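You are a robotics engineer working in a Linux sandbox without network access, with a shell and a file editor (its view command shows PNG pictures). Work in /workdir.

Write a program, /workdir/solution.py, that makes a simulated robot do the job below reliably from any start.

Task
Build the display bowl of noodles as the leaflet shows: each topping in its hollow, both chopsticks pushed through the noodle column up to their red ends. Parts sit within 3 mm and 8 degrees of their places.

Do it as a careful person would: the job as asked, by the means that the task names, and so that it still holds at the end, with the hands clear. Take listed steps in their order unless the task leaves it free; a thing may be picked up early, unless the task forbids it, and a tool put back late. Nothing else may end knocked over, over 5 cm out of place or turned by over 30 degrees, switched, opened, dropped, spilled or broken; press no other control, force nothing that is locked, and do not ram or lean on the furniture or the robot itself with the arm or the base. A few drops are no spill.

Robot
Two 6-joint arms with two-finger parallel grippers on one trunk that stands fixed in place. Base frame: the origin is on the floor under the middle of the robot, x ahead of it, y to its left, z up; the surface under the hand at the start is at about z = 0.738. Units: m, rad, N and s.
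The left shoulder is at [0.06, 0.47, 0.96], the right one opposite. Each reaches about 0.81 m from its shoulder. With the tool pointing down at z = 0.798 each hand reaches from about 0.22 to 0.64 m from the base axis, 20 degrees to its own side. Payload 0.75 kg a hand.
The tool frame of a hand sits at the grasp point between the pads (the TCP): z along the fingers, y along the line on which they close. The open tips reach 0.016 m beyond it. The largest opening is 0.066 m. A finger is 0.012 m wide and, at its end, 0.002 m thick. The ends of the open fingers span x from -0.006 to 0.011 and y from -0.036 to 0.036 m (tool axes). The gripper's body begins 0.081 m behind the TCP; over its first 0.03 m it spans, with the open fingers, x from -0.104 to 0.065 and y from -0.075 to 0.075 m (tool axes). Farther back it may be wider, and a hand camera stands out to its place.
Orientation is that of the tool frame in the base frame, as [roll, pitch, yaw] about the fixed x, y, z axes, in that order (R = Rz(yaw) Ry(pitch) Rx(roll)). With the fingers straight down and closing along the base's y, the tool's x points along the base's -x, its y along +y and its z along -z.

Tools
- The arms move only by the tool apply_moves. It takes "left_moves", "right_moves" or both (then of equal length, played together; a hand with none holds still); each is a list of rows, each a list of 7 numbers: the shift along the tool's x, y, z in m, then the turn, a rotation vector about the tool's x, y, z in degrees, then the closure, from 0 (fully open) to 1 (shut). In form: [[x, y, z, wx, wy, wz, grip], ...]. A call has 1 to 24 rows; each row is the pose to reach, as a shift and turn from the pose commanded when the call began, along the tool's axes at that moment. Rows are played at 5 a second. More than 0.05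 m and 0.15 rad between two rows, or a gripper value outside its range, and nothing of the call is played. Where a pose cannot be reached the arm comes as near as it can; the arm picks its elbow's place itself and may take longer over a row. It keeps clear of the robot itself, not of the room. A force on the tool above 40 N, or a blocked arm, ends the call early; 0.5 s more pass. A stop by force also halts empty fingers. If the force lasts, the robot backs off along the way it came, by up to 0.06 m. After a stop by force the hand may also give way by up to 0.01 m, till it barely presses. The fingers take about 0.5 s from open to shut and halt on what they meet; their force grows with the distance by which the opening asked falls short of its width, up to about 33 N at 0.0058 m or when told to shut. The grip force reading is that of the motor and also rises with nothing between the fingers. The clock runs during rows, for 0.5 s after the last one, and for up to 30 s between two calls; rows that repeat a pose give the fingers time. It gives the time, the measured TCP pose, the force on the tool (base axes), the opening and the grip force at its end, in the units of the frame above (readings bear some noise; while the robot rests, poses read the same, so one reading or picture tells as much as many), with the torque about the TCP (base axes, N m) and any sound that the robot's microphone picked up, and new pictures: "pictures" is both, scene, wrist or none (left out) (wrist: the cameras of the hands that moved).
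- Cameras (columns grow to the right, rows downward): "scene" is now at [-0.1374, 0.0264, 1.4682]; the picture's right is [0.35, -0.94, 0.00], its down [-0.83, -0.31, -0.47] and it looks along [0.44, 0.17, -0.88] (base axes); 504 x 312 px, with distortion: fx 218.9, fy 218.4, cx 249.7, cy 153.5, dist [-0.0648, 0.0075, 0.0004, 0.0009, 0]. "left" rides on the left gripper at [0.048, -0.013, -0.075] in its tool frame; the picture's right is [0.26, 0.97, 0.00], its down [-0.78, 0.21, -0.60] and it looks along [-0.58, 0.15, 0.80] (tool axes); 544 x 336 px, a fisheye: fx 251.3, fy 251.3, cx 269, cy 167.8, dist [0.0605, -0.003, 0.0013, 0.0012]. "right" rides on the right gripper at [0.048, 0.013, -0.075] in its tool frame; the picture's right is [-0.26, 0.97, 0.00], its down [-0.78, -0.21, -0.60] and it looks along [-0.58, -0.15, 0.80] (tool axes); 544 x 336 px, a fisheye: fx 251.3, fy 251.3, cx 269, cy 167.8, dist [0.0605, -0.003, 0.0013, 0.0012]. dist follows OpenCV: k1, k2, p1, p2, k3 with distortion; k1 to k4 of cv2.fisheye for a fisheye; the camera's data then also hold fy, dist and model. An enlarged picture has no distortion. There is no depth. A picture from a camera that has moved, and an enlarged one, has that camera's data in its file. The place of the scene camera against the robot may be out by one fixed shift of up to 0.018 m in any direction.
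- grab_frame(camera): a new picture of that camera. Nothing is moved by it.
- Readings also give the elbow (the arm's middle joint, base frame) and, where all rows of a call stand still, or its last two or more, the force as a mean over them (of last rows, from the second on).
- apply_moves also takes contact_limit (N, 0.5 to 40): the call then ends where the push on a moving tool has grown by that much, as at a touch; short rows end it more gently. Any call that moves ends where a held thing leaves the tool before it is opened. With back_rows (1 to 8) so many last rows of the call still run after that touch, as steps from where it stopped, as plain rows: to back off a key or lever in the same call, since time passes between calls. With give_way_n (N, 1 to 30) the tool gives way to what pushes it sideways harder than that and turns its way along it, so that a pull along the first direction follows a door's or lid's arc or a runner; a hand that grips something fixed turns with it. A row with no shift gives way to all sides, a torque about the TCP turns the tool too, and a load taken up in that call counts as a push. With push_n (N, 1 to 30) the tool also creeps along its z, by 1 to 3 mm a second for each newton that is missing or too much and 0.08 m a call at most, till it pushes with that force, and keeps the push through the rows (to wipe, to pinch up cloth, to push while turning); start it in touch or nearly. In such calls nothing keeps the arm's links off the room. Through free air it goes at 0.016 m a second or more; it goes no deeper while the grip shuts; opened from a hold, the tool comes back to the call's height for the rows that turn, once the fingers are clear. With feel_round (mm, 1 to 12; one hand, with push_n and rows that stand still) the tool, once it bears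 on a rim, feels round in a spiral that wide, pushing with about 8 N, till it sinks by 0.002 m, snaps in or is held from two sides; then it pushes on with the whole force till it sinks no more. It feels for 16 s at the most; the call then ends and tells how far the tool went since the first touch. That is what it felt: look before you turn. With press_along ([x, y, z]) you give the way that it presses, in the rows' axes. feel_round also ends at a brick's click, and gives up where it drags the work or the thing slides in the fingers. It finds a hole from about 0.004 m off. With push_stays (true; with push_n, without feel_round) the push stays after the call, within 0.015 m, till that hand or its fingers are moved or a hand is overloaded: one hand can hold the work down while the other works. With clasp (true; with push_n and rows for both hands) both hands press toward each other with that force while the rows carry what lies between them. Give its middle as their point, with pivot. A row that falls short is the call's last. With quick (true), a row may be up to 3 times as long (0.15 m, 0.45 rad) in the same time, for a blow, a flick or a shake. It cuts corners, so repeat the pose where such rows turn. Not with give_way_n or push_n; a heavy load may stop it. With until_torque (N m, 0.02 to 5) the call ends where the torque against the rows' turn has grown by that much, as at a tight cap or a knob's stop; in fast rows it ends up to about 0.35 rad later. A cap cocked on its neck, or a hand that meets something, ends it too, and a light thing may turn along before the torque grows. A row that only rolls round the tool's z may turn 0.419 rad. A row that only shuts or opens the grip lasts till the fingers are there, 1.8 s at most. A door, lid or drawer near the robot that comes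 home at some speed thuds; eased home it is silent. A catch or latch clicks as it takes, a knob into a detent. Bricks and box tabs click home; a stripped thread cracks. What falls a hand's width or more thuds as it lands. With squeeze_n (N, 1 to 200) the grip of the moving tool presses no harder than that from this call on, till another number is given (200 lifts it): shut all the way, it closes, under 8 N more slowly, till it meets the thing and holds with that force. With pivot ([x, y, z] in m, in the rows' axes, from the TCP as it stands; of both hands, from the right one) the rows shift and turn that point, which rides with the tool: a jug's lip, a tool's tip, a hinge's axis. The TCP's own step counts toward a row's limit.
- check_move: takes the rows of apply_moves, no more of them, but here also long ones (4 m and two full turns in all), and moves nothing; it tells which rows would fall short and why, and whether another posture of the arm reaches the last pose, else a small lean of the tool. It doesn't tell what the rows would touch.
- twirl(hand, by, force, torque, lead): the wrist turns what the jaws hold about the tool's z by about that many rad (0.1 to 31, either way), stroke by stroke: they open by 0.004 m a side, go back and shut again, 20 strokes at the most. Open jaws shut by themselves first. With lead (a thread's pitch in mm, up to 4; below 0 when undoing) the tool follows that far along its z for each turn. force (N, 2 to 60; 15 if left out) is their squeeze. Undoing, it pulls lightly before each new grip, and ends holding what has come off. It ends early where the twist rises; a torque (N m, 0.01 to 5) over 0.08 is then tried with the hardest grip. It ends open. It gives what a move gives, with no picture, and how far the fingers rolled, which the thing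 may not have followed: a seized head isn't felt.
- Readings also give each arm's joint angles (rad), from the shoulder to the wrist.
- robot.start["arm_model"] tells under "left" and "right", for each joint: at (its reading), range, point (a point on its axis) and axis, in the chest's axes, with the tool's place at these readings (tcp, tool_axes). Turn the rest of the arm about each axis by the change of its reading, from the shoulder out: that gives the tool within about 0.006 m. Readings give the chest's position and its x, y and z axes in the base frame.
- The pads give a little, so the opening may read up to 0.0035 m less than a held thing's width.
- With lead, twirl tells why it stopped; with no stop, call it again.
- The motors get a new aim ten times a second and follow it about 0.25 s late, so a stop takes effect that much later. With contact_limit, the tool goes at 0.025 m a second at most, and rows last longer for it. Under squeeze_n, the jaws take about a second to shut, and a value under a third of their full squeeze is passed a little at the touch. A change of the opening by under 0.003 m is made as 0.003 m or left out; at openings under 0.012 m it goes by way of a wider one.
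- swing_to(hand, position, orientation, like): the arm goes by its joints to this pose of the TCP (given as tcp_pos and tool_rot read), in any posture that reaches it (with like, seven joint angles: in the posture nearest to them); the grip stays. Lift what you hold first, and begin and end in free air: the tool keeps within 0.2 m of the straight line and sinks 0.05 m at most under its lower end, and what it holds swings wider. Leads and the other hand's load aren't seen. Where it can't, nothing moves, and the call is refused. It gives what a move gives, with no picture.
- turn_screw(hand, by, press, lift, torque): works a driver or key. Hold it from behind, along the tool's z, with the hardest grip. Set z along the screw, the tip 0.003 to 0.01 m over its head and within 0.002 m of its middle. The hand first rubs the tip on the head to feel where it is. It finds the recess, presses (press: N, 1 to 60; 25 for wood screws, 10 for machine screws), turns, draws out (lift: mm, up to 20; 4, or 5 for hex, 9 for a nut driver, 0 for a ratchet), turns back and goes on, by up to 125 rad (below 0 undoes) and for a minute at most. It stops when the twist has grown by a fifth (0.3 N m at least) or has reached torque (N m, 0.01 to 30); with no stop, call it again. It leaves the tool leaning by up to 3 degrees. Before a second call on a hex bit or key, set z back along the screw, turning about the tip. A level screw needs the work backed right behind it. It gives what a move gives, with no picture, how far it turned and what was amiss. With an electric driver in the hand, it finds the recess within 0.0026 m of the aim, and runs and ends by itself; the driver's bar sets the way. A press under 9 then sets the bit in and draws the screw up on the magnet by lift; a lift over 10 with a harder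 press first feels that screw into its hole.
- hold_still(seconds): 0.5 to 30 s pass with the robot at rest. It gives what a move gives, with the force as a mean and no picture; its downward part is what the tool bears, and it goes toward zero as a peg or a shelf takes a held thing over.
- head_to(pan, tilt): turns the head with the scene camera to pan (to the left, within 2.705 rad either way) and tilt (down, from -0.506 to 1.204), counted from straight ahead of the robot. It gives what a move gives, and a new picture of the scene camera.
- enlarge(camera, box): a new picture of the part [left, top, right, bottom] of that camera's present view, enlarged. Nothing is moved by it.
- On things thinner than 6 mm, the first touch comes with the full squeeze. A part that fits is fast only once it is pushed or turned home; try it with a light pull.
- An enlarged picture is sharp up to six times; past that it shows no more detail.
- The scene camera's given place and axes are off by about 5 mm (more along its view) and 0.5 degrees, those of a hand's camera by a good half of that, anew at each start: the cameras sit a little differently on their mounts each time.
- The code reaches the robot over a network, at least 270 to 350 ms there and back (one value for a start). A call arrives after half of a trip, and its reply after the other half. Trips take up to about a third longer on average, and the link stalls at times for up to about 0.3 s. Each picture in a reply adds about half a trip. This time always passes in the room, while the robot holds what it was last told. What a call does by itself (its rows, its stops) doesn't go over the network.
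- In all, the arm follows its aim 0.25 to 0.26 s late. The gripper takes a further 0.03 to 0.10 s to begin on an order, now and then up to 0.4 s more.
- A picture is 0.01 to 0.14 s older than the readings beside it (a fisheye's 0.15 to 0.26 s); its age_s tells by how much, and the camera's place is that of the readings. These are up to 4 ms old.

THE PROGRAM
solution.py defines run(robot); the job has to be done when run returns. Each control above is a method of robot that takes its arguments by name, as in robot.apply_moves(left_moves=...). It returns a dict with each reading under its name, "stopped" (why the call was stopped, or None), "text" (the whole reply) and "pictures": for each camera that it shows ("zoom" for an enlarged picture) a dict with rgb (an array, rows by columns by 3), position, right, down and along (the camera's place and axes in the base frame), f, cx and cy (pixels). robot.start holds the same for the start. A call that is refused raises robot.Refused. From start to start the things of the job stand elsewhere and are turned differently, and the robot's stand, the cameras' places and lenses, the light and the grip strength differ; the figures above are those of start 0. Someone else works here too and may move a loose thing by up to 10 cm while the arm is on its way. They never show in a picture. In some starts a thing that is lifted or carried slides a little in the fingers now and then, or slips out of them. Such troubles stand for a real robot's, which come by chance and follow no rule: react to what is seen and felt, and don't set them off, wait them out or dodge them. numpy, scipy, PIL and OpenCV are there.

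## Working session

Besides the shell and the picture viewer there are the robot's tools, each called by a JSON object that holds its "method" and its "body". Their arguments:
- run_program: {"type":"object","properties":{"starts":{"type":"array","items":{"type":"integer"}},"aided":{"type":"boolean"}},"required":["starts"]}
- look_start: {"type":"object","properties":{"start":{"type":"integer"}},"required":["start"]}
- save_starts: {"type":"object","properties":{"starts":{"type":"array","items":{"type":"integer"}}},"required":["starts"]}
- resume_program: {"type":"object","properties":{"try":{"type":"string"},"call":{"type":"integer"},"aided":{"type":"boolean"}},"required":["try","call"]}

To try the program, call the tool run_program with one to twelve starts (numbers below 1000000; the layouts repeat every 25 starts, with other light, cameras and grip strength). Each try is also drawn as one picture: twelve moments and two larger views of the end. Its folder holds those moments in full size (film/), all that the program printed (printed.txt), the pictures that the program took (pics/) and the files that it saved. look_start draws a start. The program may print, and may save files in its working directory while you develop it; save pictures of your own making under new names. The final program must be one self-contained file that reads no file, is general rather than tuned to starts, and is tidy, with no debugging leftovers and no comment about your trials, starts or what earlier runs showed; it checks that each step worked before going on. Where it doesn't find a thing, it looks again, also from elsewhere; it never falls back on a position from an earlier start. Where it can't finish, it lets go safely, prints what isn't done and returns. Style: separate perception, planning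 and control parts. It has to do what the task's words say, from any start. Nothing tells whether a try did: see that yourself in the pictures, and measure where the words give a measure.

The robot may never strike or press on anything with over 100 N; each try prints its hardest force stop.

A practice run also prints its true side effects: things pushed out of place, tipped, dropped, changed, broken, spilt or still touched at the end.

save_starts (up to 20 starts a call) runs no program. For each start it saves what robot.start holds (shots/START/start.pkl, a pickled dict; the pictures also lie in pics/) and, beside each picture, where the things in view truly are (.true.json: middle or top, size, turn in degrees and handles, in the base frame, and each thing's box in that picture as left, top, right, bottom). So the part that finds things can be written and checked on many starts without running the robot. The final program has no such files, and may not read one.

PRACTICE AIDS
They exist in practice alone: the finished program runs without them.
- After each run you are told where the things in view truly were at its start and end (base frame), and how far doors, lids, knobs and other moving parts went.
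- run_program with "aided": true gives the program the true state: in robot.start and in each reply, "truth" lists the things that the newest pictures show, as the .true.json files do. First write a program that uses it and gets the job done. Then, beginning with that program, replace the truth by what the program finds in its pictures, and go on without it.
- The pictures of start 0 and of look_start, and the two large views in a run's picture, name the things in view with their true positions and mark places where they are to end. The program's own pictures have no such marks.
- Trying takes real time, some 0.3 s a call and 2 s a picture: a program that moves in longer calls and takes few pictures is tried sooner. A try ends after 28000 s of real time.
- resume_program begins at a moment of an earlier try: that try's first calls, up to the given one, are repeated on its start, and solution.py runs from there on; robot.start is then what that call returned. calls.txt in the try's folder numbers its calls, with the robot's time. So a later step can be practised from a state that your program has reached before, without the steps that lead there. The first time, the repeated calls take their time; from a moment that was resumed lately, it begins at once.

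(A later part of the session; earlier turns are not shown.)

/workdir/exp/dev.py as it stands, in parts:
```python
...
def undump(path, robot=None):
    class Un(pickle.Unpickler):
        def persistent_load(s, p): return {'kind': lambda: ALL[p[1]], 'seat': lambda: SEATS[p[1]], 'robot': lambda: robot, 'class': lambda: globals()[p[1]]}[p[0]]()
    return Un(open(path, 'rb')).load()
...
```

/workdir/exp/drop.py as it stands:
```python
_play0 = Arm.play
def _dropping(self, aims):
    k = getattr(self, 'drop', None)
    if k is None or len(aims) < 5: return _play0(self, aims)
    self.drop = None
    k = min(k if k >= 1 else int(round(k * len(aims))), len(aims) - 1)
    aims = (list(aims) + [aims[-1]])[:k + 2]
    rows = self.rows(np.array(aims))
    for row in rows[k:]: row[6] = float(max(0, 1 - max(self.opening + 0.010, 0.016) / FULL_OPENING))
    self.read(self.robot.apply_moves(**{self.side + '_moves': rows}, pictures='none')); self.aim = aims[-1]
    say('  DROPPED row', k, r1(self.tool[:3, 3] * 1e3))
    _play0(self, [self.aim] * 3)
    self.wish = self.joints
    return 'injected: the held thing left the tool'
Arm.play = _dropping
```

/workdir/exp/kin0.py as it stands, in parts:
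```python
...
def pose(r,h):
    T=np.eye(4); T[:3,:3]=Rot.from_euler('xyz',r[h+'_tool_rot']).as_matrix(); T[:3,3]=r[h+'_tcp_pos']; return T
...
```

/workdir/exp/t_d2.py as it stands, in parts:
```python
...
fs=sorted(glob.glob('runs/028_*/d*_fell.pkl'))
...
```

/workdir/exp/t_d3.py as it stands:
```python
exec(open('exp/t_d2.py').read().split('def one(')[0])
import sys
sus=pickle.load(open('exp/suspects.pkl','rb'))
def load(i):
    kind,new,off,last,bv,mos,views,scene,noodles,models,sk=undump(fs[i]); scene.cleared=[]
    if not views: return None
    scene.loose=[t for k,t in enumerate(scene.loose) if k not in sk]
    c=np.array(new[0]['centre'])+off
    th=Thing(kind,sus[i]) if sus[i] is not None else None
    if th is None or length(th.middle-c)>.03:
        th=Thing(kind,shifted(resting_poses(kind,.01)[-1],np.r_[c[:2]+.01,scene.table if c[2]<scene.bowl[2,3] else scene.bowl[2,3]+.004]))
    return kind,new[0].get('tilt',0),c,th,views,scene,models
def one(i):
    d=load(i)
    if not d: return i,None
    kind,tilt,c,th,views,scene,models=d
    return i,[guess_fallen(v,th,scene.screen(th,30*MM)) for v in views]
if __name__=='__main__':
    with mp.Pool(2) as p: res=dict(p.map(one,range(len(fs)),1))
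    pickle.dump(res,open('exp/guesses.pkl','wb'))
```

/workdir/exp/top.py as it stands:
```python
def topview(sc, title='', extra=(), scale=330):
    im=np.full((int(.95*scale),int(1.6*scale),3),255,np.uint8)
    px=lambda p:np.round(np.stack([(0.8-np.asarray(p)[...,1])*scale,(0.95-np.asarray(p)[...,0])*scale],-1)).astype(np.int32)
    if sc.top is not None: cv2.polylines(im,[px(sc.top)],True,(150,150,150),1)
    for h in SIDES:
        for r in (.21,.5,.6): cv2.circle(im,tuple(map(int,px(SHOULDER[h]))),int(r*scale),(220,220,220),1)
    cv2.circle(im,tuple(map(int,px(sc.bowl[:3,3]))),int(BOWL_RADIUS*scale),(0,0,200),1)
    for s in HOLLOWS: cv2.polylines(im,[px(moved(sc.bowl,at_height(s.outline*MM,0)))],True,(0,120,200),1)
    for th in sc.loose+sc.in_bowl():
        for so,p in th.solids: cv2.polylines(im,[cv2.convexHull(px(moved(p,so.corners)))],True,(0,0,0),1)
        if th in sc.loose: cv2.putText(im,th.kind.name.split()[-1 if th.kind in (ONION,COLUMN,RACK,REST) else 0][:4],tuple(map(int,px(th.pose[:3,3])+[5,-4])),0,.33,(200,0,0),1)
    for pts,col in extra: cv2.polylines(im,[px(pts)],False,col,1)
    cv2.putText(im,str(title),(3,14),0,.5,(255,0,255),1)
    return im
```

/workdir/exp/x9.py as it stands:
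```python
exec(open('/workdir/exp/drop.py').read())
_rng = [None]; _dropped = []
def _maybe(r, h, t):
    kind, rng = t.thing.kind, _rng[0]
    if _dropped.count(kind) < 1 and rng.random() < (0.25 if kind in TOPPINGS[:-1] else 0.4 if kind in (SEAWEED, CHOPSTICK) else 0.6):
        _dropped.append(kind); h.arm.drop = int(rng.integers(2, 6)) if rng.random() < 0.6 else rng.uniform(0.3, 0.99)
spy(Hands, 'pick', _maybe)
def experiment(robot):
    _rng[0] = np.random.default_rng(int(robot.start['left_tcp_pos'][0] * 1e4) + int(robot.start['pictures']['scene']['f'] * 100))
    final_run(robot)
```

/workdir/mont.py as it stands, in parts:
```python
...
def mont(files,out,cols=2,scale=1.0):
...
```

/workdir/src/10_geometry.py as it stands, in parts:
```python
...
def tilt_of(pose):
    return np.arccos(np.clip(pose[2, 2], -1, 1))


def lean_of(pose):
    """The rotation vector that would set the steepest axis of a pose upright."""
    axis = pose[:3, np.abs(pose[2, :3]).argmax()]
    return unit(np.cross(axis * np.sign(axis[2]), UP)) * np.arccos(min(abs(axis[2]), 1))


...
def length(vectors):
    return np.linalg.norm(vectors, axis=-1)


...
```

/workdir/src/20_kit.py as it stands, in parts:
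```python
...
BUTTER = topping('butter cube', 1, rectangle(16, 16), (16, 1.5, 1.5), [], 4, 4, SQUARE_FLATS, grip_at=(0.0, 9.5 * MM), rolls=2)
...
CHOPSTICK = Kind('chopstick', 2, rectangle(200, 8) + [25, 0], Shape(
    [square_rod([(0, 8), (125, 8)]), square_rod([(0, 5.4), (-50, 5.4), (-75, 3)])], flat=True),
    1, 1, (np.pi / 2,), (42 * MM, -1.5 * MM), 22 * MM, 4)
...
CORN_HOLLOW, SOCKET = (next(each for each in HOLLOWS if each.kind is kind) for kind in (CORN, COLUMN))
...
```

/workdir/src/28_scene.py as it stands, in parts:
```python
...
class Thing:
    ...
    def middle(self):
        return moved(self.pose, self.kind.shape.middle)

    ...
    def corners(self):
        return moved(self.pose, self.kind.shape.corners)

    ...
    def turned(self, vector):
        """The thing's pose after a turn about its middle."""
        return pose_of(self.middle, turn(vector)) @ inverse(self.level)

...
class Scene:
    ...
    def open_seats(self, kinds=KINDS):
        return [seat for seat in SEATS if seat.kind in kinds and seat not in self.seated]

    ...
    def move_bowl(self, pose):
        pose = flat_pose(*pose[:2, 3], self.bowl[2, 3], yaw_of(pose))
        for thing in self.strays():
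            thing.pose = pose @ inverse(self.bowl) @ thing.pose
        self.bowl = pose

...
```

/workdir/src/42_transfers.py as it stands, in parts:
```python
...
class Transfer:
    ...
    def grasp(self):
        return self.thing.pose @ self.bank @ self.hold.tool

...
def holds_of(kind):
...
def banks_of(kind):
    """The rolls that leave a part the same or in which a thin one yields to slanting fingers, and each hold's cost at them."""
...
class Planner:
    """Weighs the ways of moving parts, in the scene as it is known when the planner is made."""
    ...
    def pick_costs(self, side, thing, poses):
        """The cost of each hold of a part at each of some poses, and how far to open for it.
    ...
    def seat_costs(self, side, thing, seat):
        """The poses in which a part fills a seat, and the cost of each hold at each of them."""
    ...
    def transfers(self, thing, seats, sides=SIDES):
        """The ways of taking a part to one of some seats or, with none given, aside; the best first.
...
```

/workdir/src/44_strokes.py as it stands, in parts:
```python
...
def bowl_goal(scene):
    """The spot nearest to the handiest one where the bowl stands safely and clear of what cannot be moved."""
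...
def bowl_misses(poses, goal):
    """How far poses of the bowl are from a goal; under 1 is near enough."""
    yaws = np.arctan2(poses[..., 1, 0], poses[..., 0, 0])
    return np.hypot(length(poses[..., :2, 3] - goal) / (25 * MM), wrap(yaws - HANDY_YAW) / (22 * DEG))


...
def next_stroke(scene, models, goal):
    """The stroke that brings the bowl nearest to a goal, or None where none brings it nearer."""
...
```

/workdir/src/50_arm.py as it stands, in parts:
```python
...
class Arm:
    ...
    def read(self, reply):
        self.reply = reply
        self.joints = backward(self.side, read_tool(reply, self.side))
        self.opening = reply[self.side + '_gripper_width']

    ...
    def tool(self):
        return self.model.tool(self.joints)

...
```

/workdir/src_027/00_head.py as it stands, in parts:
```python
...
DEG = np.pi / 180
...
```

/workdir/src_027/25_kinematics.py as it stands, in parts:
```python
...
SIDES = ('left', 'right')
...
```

View /tmp/m.png

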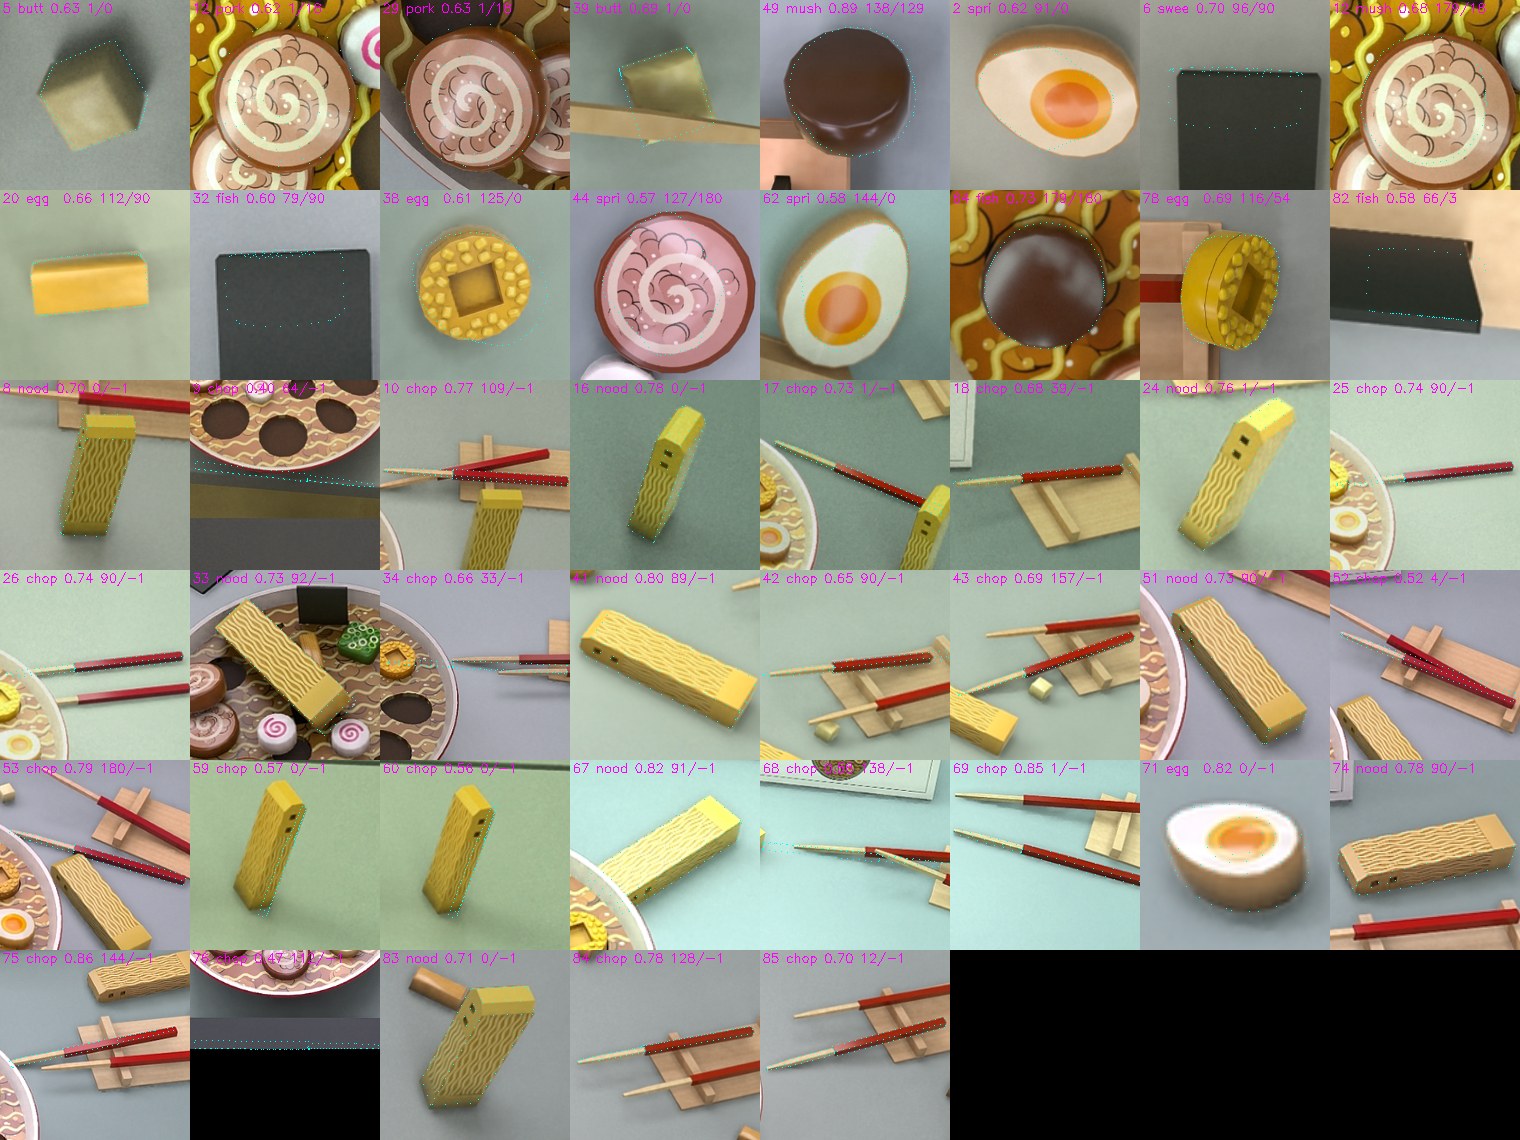

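```bash
cd /workdir
cat > exp/t_p3.py <<'E'
exec(open('exp/t_d3.py').read().split('\ndef one(')[0])
R=[r for r in undump('exp/fallen.pkl') if not r[7] and r[2].support>.6]
def one(k):
    r=R[k]; i=r[0]
    kind,new,off,last,bv,mos,views,scene,noodles,models,sk=undump(fs[i])
    scene.loose=[t for k,t in enumerate(scene.loose) if k not in sk]
    th=Thing(kind,r[2].pose); scene.loose.append(th); t0=time.time()
    if not th.leans: th.pose=th.turned(lean_of(th.pose))
    seat=scene.open_seats([kind])[0]
    if kind is CHOPSTICK: scene.seated[SOCKET]=SOCKET.home
    if kind is BUTTER: scene.seated[seat.host]=seat.host.home
    out=[f'{i} {kind.name} tilt {tilt_of(th.pose)/DEG:.0f} lean {length(lean_of(th.pose))/DEG:.0f} {th.middle[:2].round(2)} low {(th.corners[:,2].min()-scene.table)*1e3:.0f}:']
    for _ in range(5):
        w=Planner(scene,models).transfers(th,[seat])[:1]
        if not w: out.append('NONE'); break
        t=w[0]; out.append(f'{t.side[0]} w{t.hold.width*1e3:.0f} down{np.arccos(-t.grasp[2,2])/DEG:.0f}>{np.arccos(-(t.goal@t.hold.tool)[2,2])/DEG:.0f} c{t.cost:.1f}'+(' SEAT' if t.seat else f' tilt{tilt_of(t.goal)/DEG:.0f};'))
        if t.seat: break
        th.pose=t.goal
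    return ' '.join(out)+f' t{time.time()-t0:.0f}'
if __name__=='__main__':
    ids=[int(a) for a in sys.argv[1:]]
    ks=[k for k,r in enumerate(R) if (r[0] in ids if ids else tilt_of(r[2].pose)>5*DEG or r[1]=='chopstick' or r[0] in(39,5))]
    with mp.Pool(2) as p: print('\n'.join(p.map(one,ks,1)))
E
export OMP_NUM_THREADS=1; time python3 exp/t_p3.py; (python3 exp/t_p2.py 0 2 3 & python3 exp/t_p2.py 13 17 18; wait)
```

```text
5 butter cube tilt 0 lean 0 [ 0.36 -0.16] low -3: r w16 down0>0 c0.1 SEAT t0
6 seaweed sheet tilt 90 lean 0 [0.57 0.21] low -0: l w42 down50>40 c13.5 SEAT t0
7 seaweed sheet tilt 90 lean 0 [0.63 0.17] low -0: l w42 down50>40 c13.6 SEAT t0
10 chopstick tilt 109 lean 19 [ 0.57 -0.21] low 1: NONE t0
14 seaweed sheet tilt 90 lean 0 [0.48 0.14] low 0: NONE t0
15 seaweed sheet tilt 73 lean 17 [0.48 0.25] low -0: l w42 down33>40 c12.7 SEAT t0
17 chopstick tilt 0 lean 0 [ 0.47 -0.17] low -5: NONE t0
18 chopstick tilt 39 lean 39 [ 0.65 -0.28] low -25: NONE t0
20 bamboo shoot tilt 90 lean 0 [ 0.53 -0.31] low 0: r w40 down0>0 c14.5 tilt90; r w40 down50>40 c6.5 SEAT t1
22 seaweed sheet tilt 90 lean 0 [0.54 0.05] low -0: NONE t0
23 seaweed sheet tilt 90 lean 0 [0.54 0.18] low -1: l w42 down0>0 c34.2 tilt90; l w42 down50>40 c13.2 SEAT t1
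25 chopstick tilt 90 lean 0 [ 0.47 -0.16] low -1: r w8 down0>0 c8.7 tilt0; r w8 down30>30 c3.7 SEAT t0
26 chopstick tilt 90 lean 0 [ 0.51 -0.16] low -1: r w8 down30>30 c3.8 SEAT t0
31 butter cube tilt 90 lean 0 [ 0.34 -0.33] low -1: r w16 down40>50 c9.7 SEAT t1
32 seaweed sheet tilt 90 lean 0 [0.6  0.15] low -0: NONE t0
33 noodle column tilt 92 lean 23 [0.4  0.06] low 72: l w36 down47>50 c7.4 SEAT t1
34 chopstick tilt 33 lean 33 [ 0.46 -0.13] low -7: r w8 down20>10 c18.7 tilt0; r w8 down30>30 c3.5 SEAT t0
39 butter cube tilt 0 lean 0 [ 0.51 -0.36] low -1: r w16 down0>0 c0.4 SEAT t0
40 seaweed sheet tilt 90 lean 0 [0.48 0.1 ] low 1: NONE t0
41 noodle column tilt 90 lean 0 [ 0.48 -0.25] low -3: r w36 down0>0 c10.1 tilt90; r w36 down40>50 c5.1 SEAT t2
42 chopstick tilt 90 lean 0 [ 0.61 -0.41] low -2: NONE t0
43 chopstick tilt 157 lean 23 [ 0.55 -0.37] low -13: NONE t0
44 fish cake tilt 180 lean 0 [0.44 0.47] low 1: l w29 down40>50 c15.8 tilt90; l w29 down50>40 c5.2 SEAT t11
49 mushroom tilt 138 lean 42 [0.51 0.27] low -2: l w35 down14>40 c17.0 tilt90; l w35 down40>50 c9.4 tilt0; l w35 down0>0 c0.0 SEAT t12
50 seaweed sheet tilt 90 lean 0 [0.53 0.18] low -0: NONE t0
51 noodle column tilt 90 lean 0 [ 0.41 -0.16] low -3: r w36 down40>40 c15.4 tilt90; r w36 down40>50 c5.3 SEAT t2
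53 chopstick tilt 180 lean 0 [ 0.48 -0.16] low -0: r w8 down30>30 c6.0 SEAT t0
56 butter cube tilt 90 lean 0 [ 0.44 -0.2 ] low 0: r w16 down0>0 c10.3 tilt90; r w16 down50>40 c5.3 SEAT t1
57 seaweed sheet tilt 90 lean 0 [0.51 0.13] low 0: NONE t0
58 seaweed sheet tilt 71 lean 19 [0.46 0.2 ] low 1: l w42 down41>30 c13.5 SEAT t0
61 bamboo shoot tilt 90 lean 0 [ 0.34 -0.06] low -1: NONE t0
64 mushroom tilt 180 lean 0 [0.42 0.1 ] low 66: NONE t6
66 seaweed sheet tilt 79 lean 14 [0.41 0.19] low -1: NONE t0
67 noodle column tilt 90 lean 0 [ 0.53 -0.13] low -4: r w36 down0>0 c10.2 tilt90; r w36 down40>50 c5.0 SEAT t1
69 chopstick tilt 0 lean 0 [ 0.47 -0.31] low -1: r w8 downnan>0 c8.7 tilt0; r w8 down30>30 c3.7 SEAT t0
70 fish cake tilt 89 lean 10 [0.26 0.3 ] low 2: l w29 down50>40 c8.1 SEAT t6
73 seaweed sheet tilt 90 lean 0 [0.49 0.33] low 18: l w4 down50>40 c6.1 SEAT t0
74 noodle column tilt 90 lean 0 [ 0.59 -0.27] low -1: r w36 downnan>0 c10.1 tilt90; r w36 down40>50 c5.1 SEAT t1
75 chopstick tilt 144 lean 36 [ 0.48 -0.2 ] low 5: NONE t0
78 sweetcorn tilt 54 lean 48 [ 0.57 -0.41] low -0: r w41 down44>10 c1.9 SEAT t0
84 chopstick tilt 128 lean 38 [ 0.55 -0.28] low 1: NONE t0
85 chopstick tilt 12 lean 12 [ 0.49 -0.25] low -25: NONE t0
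0 [0.35 0.03] a a r[3.5] l[0.6] t4 | unseen butter cube[] seaw:10,0/0.2 seaw:0,0/0.0 nood:-30,0/3.9 chop:-30,0/4.0 chop:-30,0/4.0 t12
13 [0.35 0.03] a a a a a a r[7.6] l[0.6] t5 | bamb:20,0/2.2 seaw:30,0/1.6 seaw:40,-6/8.1 nood:10,0/0.2 chop:-30,0/3.9 chop:-30,6/8.5 t12
2 [0.35 0.03] l[1.0] t2 | butt:-40,0/6.6 seaw:20,0/1.2 seaw:20,0/1.1 nood:10,0/0.2 chop:-30,0/4.0 chop:-30,0/4.0 t10
17 [0.35 0.03] a a a r[0.4] t2 | egg :20,0/3.7 butt:-20,0/2.4 seaw:20,0/0.7 seaw:0,0/0.0 nood:10,0/0.2 chop:-30,0/4.0 unseen chopstick[] t10
3 [0.36 0.03] a a a l[2.2] l[0.4] t4 | bamb:30,0/3.0 pork:-30,0/5.6 swee*:40,0/7.5 seaw:10,0/2.9 seaw:20,0/3.0 nood:10,0/0.4 chop:-30,0/4.0 chop:-30,0/4.1 t11
18 [0.35 0.03] a a a l[0.7] t3 | egg *:-20,0/9.9 seaw:20,0/0.8 seaw:10,0/0.2 nood:-20,0/2.1 chop:-30,0/3.9 chop:-30,0/4.0 t11/workdir/exp/t_p3.py:16: RuntimeWarning: invalid value encountered in arccos
  t=w[0]; out.append(f'{t.side[0]} w{t.hold.width*1e3:.0f} down{np.arccos(-t.grasp[2,2])/DEG:.0f}>{np.arccos(-(t.goal@t.hold.tool)[2,2])/DEG:.0f} c{t.cost:.1f}'+(' SEAT' if t.seat else f' tilt{tilt_of(t.goal)/DEG:.0f};'))
/workdir/exp/t_p3.py:16: RuntimeWarning: invalid value encountered in arccos
  t=w[0]; out.append(f'{t.side[0]} w{t.hold.width*1e3:.0f} down{np.arccos(-t.grasp[2,2])/DEG:.0f}>{np.arccos(-(t.goal@t.hold.tool)[2,2])/DEG:.0f} c{t.cost:.1f}'+(' SEAT' if t.seat else f' tilt{tilt_of(t.goal)/DEG:.0f};'))

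real	0m24.239s
user	0m45.938s
sys	0m1.200s
```

```bash
cd /workdir && cat src/44_strokes.py exp/top.py; cat > exp/t_p4.py <<'E'
exec(open('exp/t_p3.py').read().split('\ndef one(')[0]); exec(open('exp/top.py').read())
def get(i):
    r=next(r for r in R if r[0]==i)
    kind,new,off,last,bv,mos,views,scene,noodles,models,sk=undump(fs[i])
    scene.loose=[t for k,t in enumerate(scene.loose) if k not in sk]
    th=Thing(kind,r[2].pose); scene.loose.append(th)
    if not th.leans: th.pose=th.turned(lean_of(th.pose))
    seat=scene.open_seats([kind])[0]
    if kind is CHOPSTICK: scene.seated[SOCKET]=SOCKET.home
    return scene,models,th,seat
if __name__=='__main__':
  ims=[]
  for i in map(int,sys.argv[1:]):
    scene,models,th,seat=get(i); P=Planner(scene,models); banks,bc=banks_of(th.kind)
    out=[i,th.kind.name,[int(np.isfinite(P.pick_costs(s,th,th.pose@banks)[0]+bc).sum()) for s in SIDES]]
    scene.cramped=[th]; ex=[]
    ims.append(topview(scene,i,[]))
    for _ in range(5):
        goal=bowl_goal(scene)
        if bowl_misses(scene.bowl,goal)<1: break
        st=next_stroke(scene,models,goal)
        if st is None: out.append('STUCK'); break
        scene.move_bowl(st.poses[-1]); out.append('s')
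    w=Planner(scene,models).transfers(th,[seat])[:1]
    print(*out,goal,[(round(t.cost,1),bool(t.seat)) for t in w])
  mont(ims,'/tmp/a.png',3)
E
OMP_NUM_THREADS=1 python3 exp/t_p4.py 14 22 32 40 50 57 61 64 66
```

```text
# ======================================================================================
# Planning: drawing the bowl by its rim to where both hands reach into it
# ======================================================================================

HANDY_SPOT = np.array([0.35, 0.03])
HANDY_YAW = -82 * DEG
RIM_GRIP = np.array([131 * MM, 0.0, 6 * MM])
RIM_WIDTH = 8 * MM
RIM_OPENING = 26 * MM
PIVOT_BEHIND = 26 * MM


@dataclass
class Stroke:
    """The poses that the bowl passes while a hand holds it, and that hand's pose in the bowl's frame."""
    side: str
    tool: np.ndarray
    poses: np.ndarray


def in_bowls_way(scene, goal):
    """The free parts that lie in the bowl's way to a goal, or too near to it there."""
    way = np.linspace(scene.bowl[:2, 3], goal, 8)
    return [thing for thing in scene.loose if thing.kind.stands_free and thing not in scene.strays()
            and min(thing.distance(way).min() - 5 * MM, thing.distance(goal) - 40 * MM) < BOWL_RADIUS]


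def bowl_goal(scene):
    """The spot nearest to the handiest one where the bowl stands safely and clear of what cannot be moved."""
    spots = HANDY_SPOT + shift_grid(0.2, 5 * MM, np.eye(2))
    room = np.min([inside_by(scene.top, spots) - 85 * MM] + [
        thing.distance(spots) - BOWL_RADIUS - (70 if thing in scene.cramped else 25) * MM for thing in scene.loose
        if (thing in scene.cramped or not thing.kind.stands_free) and thing not in scene.strays()], 0)
    return spots[(length(spots - HANDY_SPOT) - 10 * np.minimum(room, 0)).argmin()]


def bowl_misses(poses, goal):
    """How far poses of the bowl are from a goal; under 1 is near enough."""
    yaws = np.arctan2(poses[..., 1, 0], poses[..., 0, 0])
    return np.hypot(length(poses[..., :2, 3] - goal) / (25 * MM), wrap(yaws - HANDY_YAW) / (22 * DEG))


def stroke_poses(bowl, grips, turns, pulls):
    """The bowl's poses along strokes. Held at its rim, it follows like a cart on two wheels."""
    turned = turns[:, None] * np.linspace(0, 1, 9)
    toward = heading(yaw_of(bowl) + grips[:, None] + turned)
    rolled = np.cumsum(np.pad(toward[:, 1:] + toward[:, :-1], ((0, 0), (1, 0), (0, 0))), 1) / 16
    poses = np.tile(bowl, turned.shape + (1, 1))
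    poses[..., :3, :3] = about(2, yaw_of(bowl) + turned)
    return shifted(poses, pulls[:, None, None] * rolled + PIVOT_BEHIND * (toward - toward[:, :1]))


def bowl_room(scene, spots):
    """How far the bowl at spots is from the table's edge and from touching anything."""
    rooms = [inside_by(scene.top, spots) - 60 * MM]
    for thing in set(scene.loose) - set(scene.strays()):
        height = (thing.corners[:, 2].max() - scene.table) / MM
        rooms.append(thing.distance(spots) - np.interp(height + 10, *BOWL_PROFILE.T[::-1]) * MM)
    return np.min(rooms, 0)


def next_stroke(scene, models, goal):
    """The stroke that brings the bowl nearest to a goal, or None where none brings it nearer."""
    grips, turns, pulls = np.array(list(itertools.product(
        np.arange(0, 360, 12) * DEG, np.arange(-100, 101, 10) * DEG, np.arange(-45, 166, 15) * MM))).T
    poses = stroke_poses(scene.bowl, grips, turns, pulls)
    room = bowl_room(scene, poses[..., :2, 3])
    gains = bowl_misses(scene.bowl, goal) - bowl_misses(poses[:, -1], goal) + np.minimum(pulls, 0) / (60 * MM)
    useful = (gains > 0.5) & (room.min(1) >= np.minimum(room[:, 0], 15 * MM) - 1e-6)
    grips, poses, gains = grips[useful], poses[useful], gains[useful]
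    around = np.tile(np.eye(4), (len(grips), 1, 1))
    around[:, :3, :3] = about(2, grips)
    relief, best, most = table_relief(scene, 10 * MM, bowl=False), None, -np.inf
    own = Relief([each for thing in scene.in_bowl() for each in thing.solids], scene.table, scene.bowl[:3, 3], 0.3, 2 * MM, 4 * MM)
    for side, half_turn, pitch in itertools.product(SIDES, (-0.5 * np.pi, 0.5 * np.pi), (0, -25 * DEG, 25 * DEG)):
        model = models[side]
        hold = pose_of(RIM_GRIP + UP * 3 * MM * abs(np.sin(pitch)), about(2, half_turn) @ about(1, np.pi + pitch))
        holds = around @ hold @ pose_of(-PAD)
        tools = poses[:, ::2] @ holds[:, None]
        smooth = np.abs(np.diff(model.joints(tools), axis=1)).max((1, 2), initial=0) < 1
        merits = np.where(smooth, gains - 0.5 * posture_costs(model, tools).max(1), -np.inf)
        points = np.vstack([hand_points(side, round(RIM_OPENING / MM)), fingertip_points(round(RIM_OPENING / MM))])
        for index in np.argsort(-merits)[:200]:
            if merits[index] > most and max(relief.lift(tools[index], points).max(), own.lift(tools[index, 0], points)) < 0:
                best, most = Stroke(side, holds[index], poses[index]), merits[index]
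    return best
def topview(sc, title='', extra=(), scale=330):
    im=np.full((int(.95*scale),int(1.6*scale),3),255,np.uint8)
    px=lambda p:np.round(np.stack([(0.8-np.asarray(p)[...,1])*scale,(0.95-np.asarray(p)[...,0])*scale],-1)).astype(np.int32)
    if sc.top is not None: cv2.polylines(im,[px(sc.top)],True,(150,150,150),1)
    for h in SIDES:
        for r in (.21,.5,.6): cv2.circle(im,tuple(map(int,px(SHOULDER[h]))),int(r*scale),(220,220,220),1)
    cv2.circle(im,tuple(map(int,px(sc.bowl[:3,3]))),int(BOWL_RADIUS*scale),(0,0,200),1)
    for s in HOLLOWS: cv2.polylines(im,[px(moved(sc.bowl,at_height(s.outline*MM,0)))],True,(0,120,200),1)
    for th in sc.loose+sc.in_bowl():
        for so,p in th.solids: cv2.polylines(im,[cv2.convexHull(px(moved(p,so.corners)))],True,(0,0,0),1)
        if th in sc.loose: cv2.putText(im,th.kind.name.split()[-1 if th.kind in (ONION,COLUMN,RACK,REST) else 0][:4],tuple(map(int,px(th.pose[:3,3])+[5,-4])),0,.33,(200,0,0),1)
    for pts,col in extra: cv2.polylines(im,[px(pts)],False,col,1)
    cv2.putText(im,str(title),(3,14),0,.5,(255,0,255),1)
    return im
14 seaweed sheet [0, 0] s [ 0.32 -0.04] [(np.float64(34.2), False)]
22 seaweed sheet [0, 0] s [0.34 0.17] []
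32 seaweed sheet [10, 0] [0.35 0.03] []
40 seaweed sheet [0, 0] s [ 0.34 -0.11] []
50 seaweed sheet [22, 0] [0.34 0.02] []
57 seaweed sheet [0, 0] s [ 0.35 -0.06] [(np.float64(34.5), False)]
61 bamboo shoot [0, 0] s s [0.54 0.01] [(np.float64(12.1), True)]
64 mushroom [78, 0] [0.35 0.03] []
66 seaweed sheet [0, 0] s [ 0.33 -0.04] []
```

View /tmp/a.png

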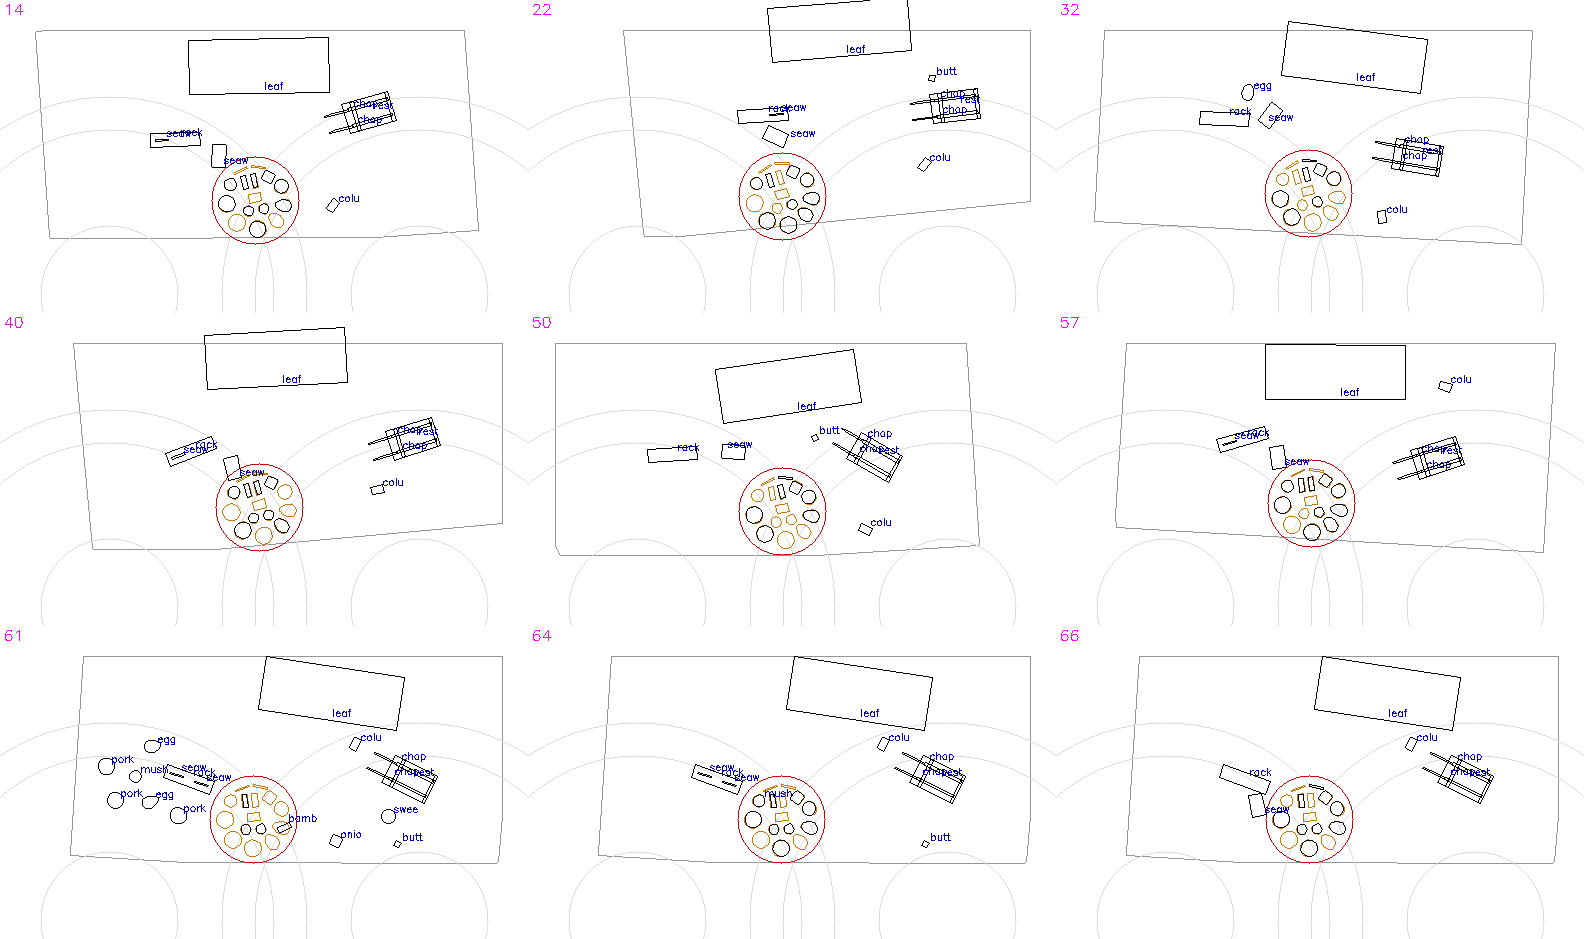

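```bash
cd /workdir && cat exp/sub.py; grep -n "PAD =\|FINGER_SECTIONS =" -A2 src/26_hand.py; sed -n 1,75p src/20_kit.py; grep -n "^SEAWEED\|^CHOPSTICK\|^RACK\|^REST\|^COLUMN" -A4 src/20_kit.py; cat > /tmp/q.py <<'E'
exec(open('exp/t_p4.py').read().split("if __name__")[0])
for i in (32,50,6,14):
    scene,models,th,seat=get(i); P=Planner(scene,models); H=holds_of(th.kind)
    for s in SIDES:
        c=P.seat_costs(s,th,seat)[1].min(0)
        print(i,s,[(round(np.arctan2(H[k].tool[2,0],-H[k].tool[2,2])/DEG),round(float(c[k]),1)) for k in np.flatnonzero(np.isfinite(c)) if H[k].width>.02][:11])
E
OMP_NUM_THREADS=1 python3 /tmp/q.py
```

```text
import os
def _f(f): return '/workdir/src/'+[x for x in os.listdir('/workdir/src') if x.startswith(f)][0] if len(f)==2 else f
def sub(f,a,b,n=1):
    f=_f(f); s=open(f).read()
    if a not in s: print('MISSING',f,repr(a[:70])); return
    open(f,'w').write(s.replace(a,b,n))
def cut(f,a,b,new=''):
    f=_f(f); s=open(f).read()
    try: i=s.index(a); j=s.index(b,i+1) if b else len(s)
    except ValueError: print('MISSING cut',f,repr(a[:50]),repr(b)); open('/tmp/lost.txt','a').write(new); return ''
    open(f,'w').write(s[:i]+new+s[j:]); return s[i:j]
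2:PAD = np.array([0.0, 0.0, 14.5 * MM])
3:FINGER_SECTIONS = ((16, -5, 5, 0, 0.7), (-14, -16.3, 10.6, 3.3, 15.4), (-56, -29, 25, 8, 29), (-81, -29, 25, 8, 29))
4-
5-
# ======================================================================================
# The kit as a model (sizes in millimetres; each part's origin is the middle of its foot)
# ======================================================================================

def sixteen_sides(radius):
    return ring(radius, 16, np.pi / 16)


def egg_outline(half_length, half_width):
    angle = np.arange(20) * np.pi / 10
    return np.c_[half_length * np.cos(angle), half_width * np.sin(angle) * (1 - 0.2 * np.cos(angle))]


def cut_square(side, cut):
    quarter = np.array([[side / 2, side / 2 - cut], [side / 2 - cut, side / 2]])
    return np.vstack([quarter @ about(2, k * np.pi / 2)[:2, :2].T for k in range(4)])


def bevelled(outline, height, bevel, inset, chamfer=1.5):
    """A prism with a bevelled top and a chamfered foot."""
    return loft(outline, [(0, chamfer), (1.5, 0), (height - bevel, 0), (height, inset)])


def spiral(radius, pitch, width, z, until):
    angle = np.arange(-50, until, 12) * DEG
    middle = radius - pitch * angle / (2 * np.pi)
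    return [(at_height((middle + side)[:, None] * heading(angle)[:, :2], z), UP) for side in (width / 2, -width / 2)]


def square_rod(sections):
    """A rod along x from (x, side) pairs."""
    return Hull(np.vstack([np.c_[np.full(4, x), rectangle(side, side)] for x, side in sections]) * MM)


@dataclass(eq=False)
class Kind:
    """A kind of part.

    turns: in how many equal turns about z it fills its place. looks: in how many it
    looks the same. grips: the directions across which it can be held. grip_at: where
    along x and z the fingertips take it. rest: its origin's height in its holder.
    rolls: in how many equal turns about x it is the same.
    """
    name: str
    count: int
    outline: np.ndarray
    shape: Shape
    turns: int
    looks: int
    grips: tuple
    grip_at: tuple = (0.0, 8.5 * MM)
    rest: float = 0.0
    rolls: int = 1

    @property
    def height(self):
        return self.shape.corners[:, 2].max()

    @property
    def radius(self):
        return length(self.outline).max() * MM

    @property
    def stands_free(self):
        """Whether it is a part that needs no holder."""
        return bool(self.grips) and not self.rest


def topping(name, count, outline, top, marks, turns, looks, grips, **more):
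    return Kind(name, count, outline, Shape([bevelled(outline, *top)], marks), turns, looks, grips, **more)


def column_shape():
    """A block with a plain cap and two holes through it."""
    levels = [at_height(rectangle(36, across), z) for z, across in ((0, 23.2), (123.2, 23.2), (131, 12.1))]
103:SEAWEED = Kind('seaweed sheet', 2, rectangle(42, 4), Shape(
104-    [bevelled(rectangle(42, 4), 68, 1.5, 1, 1)]), 2, 2, SQUARE_FLATS, (0.0, 34 * MM), 4 * MM, 2)
105:COLUMN = Kind('noodle column', 1, rectangle(36, 24), column_shape(), 2, 2, SQUARE_FLATS, (0.0, 66 * MM))
106:CHOPSTICK = Kind('chopstick', 2, rectangle(200, 8) + [25, 0], Shape(
107-    [square_rod([(0, 8), (125, 8)]), square_rod([(0, 5.4), (-50, 5.4), (-75, 3)])], flat=True),
108-    1, 1, (np.pi / 2,), (42 * MM, -1.5 * MM), 22 * MM, 4)
109-
110-
--
126:RACK = fixture('seaweed rack', 150, 40, Shape([box((-75, -20, 0), (75, 20, 16.5))], flat=True), 2)
127:REST = fixture('chopstick rest', 145, 90, Shape(
128-    [box((-72, -45, 0), (73, 45, 4)), box((-47, -45, 4), (-37, 45, 18)), box((63, -45, 4), (73, 45, 18))], flat=True), 1)
129-LEAFLET = fixture('leaflet', 10, 425, leaflet_shape(), 1)
130-
131-TOPPINGS = (FISH, BAMBOO, EGG, PORK, CORN, ONION, MUSHROOM, BUTTER)
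32 left []
32 right []
50 left []
50 right []
6 left [(-40, 3.6), (-30, 2.2), (-20, 1.4), (20, 0.5), (30, 0.9), (40, 1.7), (50, 4.1), (-40, 3.6), (-30, 2.2), (-20, 1.4), (20, 0.5)]
6 right [(-50, 5.4), (-40, 3.7), (-30, 2.4), (-20, 2.8), (20, 1.4), (30, 0.9), (40, 1.6), (50, 3.9), (-50, 5.4), (-40, 3.7), (-30, 2.4)]
14 left [(-40, 3.7), (-30, 2.2), (-20, 1.1), (-10, 0.3), (0, 1.4), (10, 0.1), (20, 0.4), (30, 1.0), (40, 1.8), (-40, 3.7), (-30, 2.2)]
14 right [(-50, 5.3), (-40, 3.7), (-30, 2.3), (-20, 2.4), (20, 1.1), (30, 0.9), (40, 1.6), (-50, 5.3), (-40, 3.7), (-30, 2.3), (-20, 2.4)]
```

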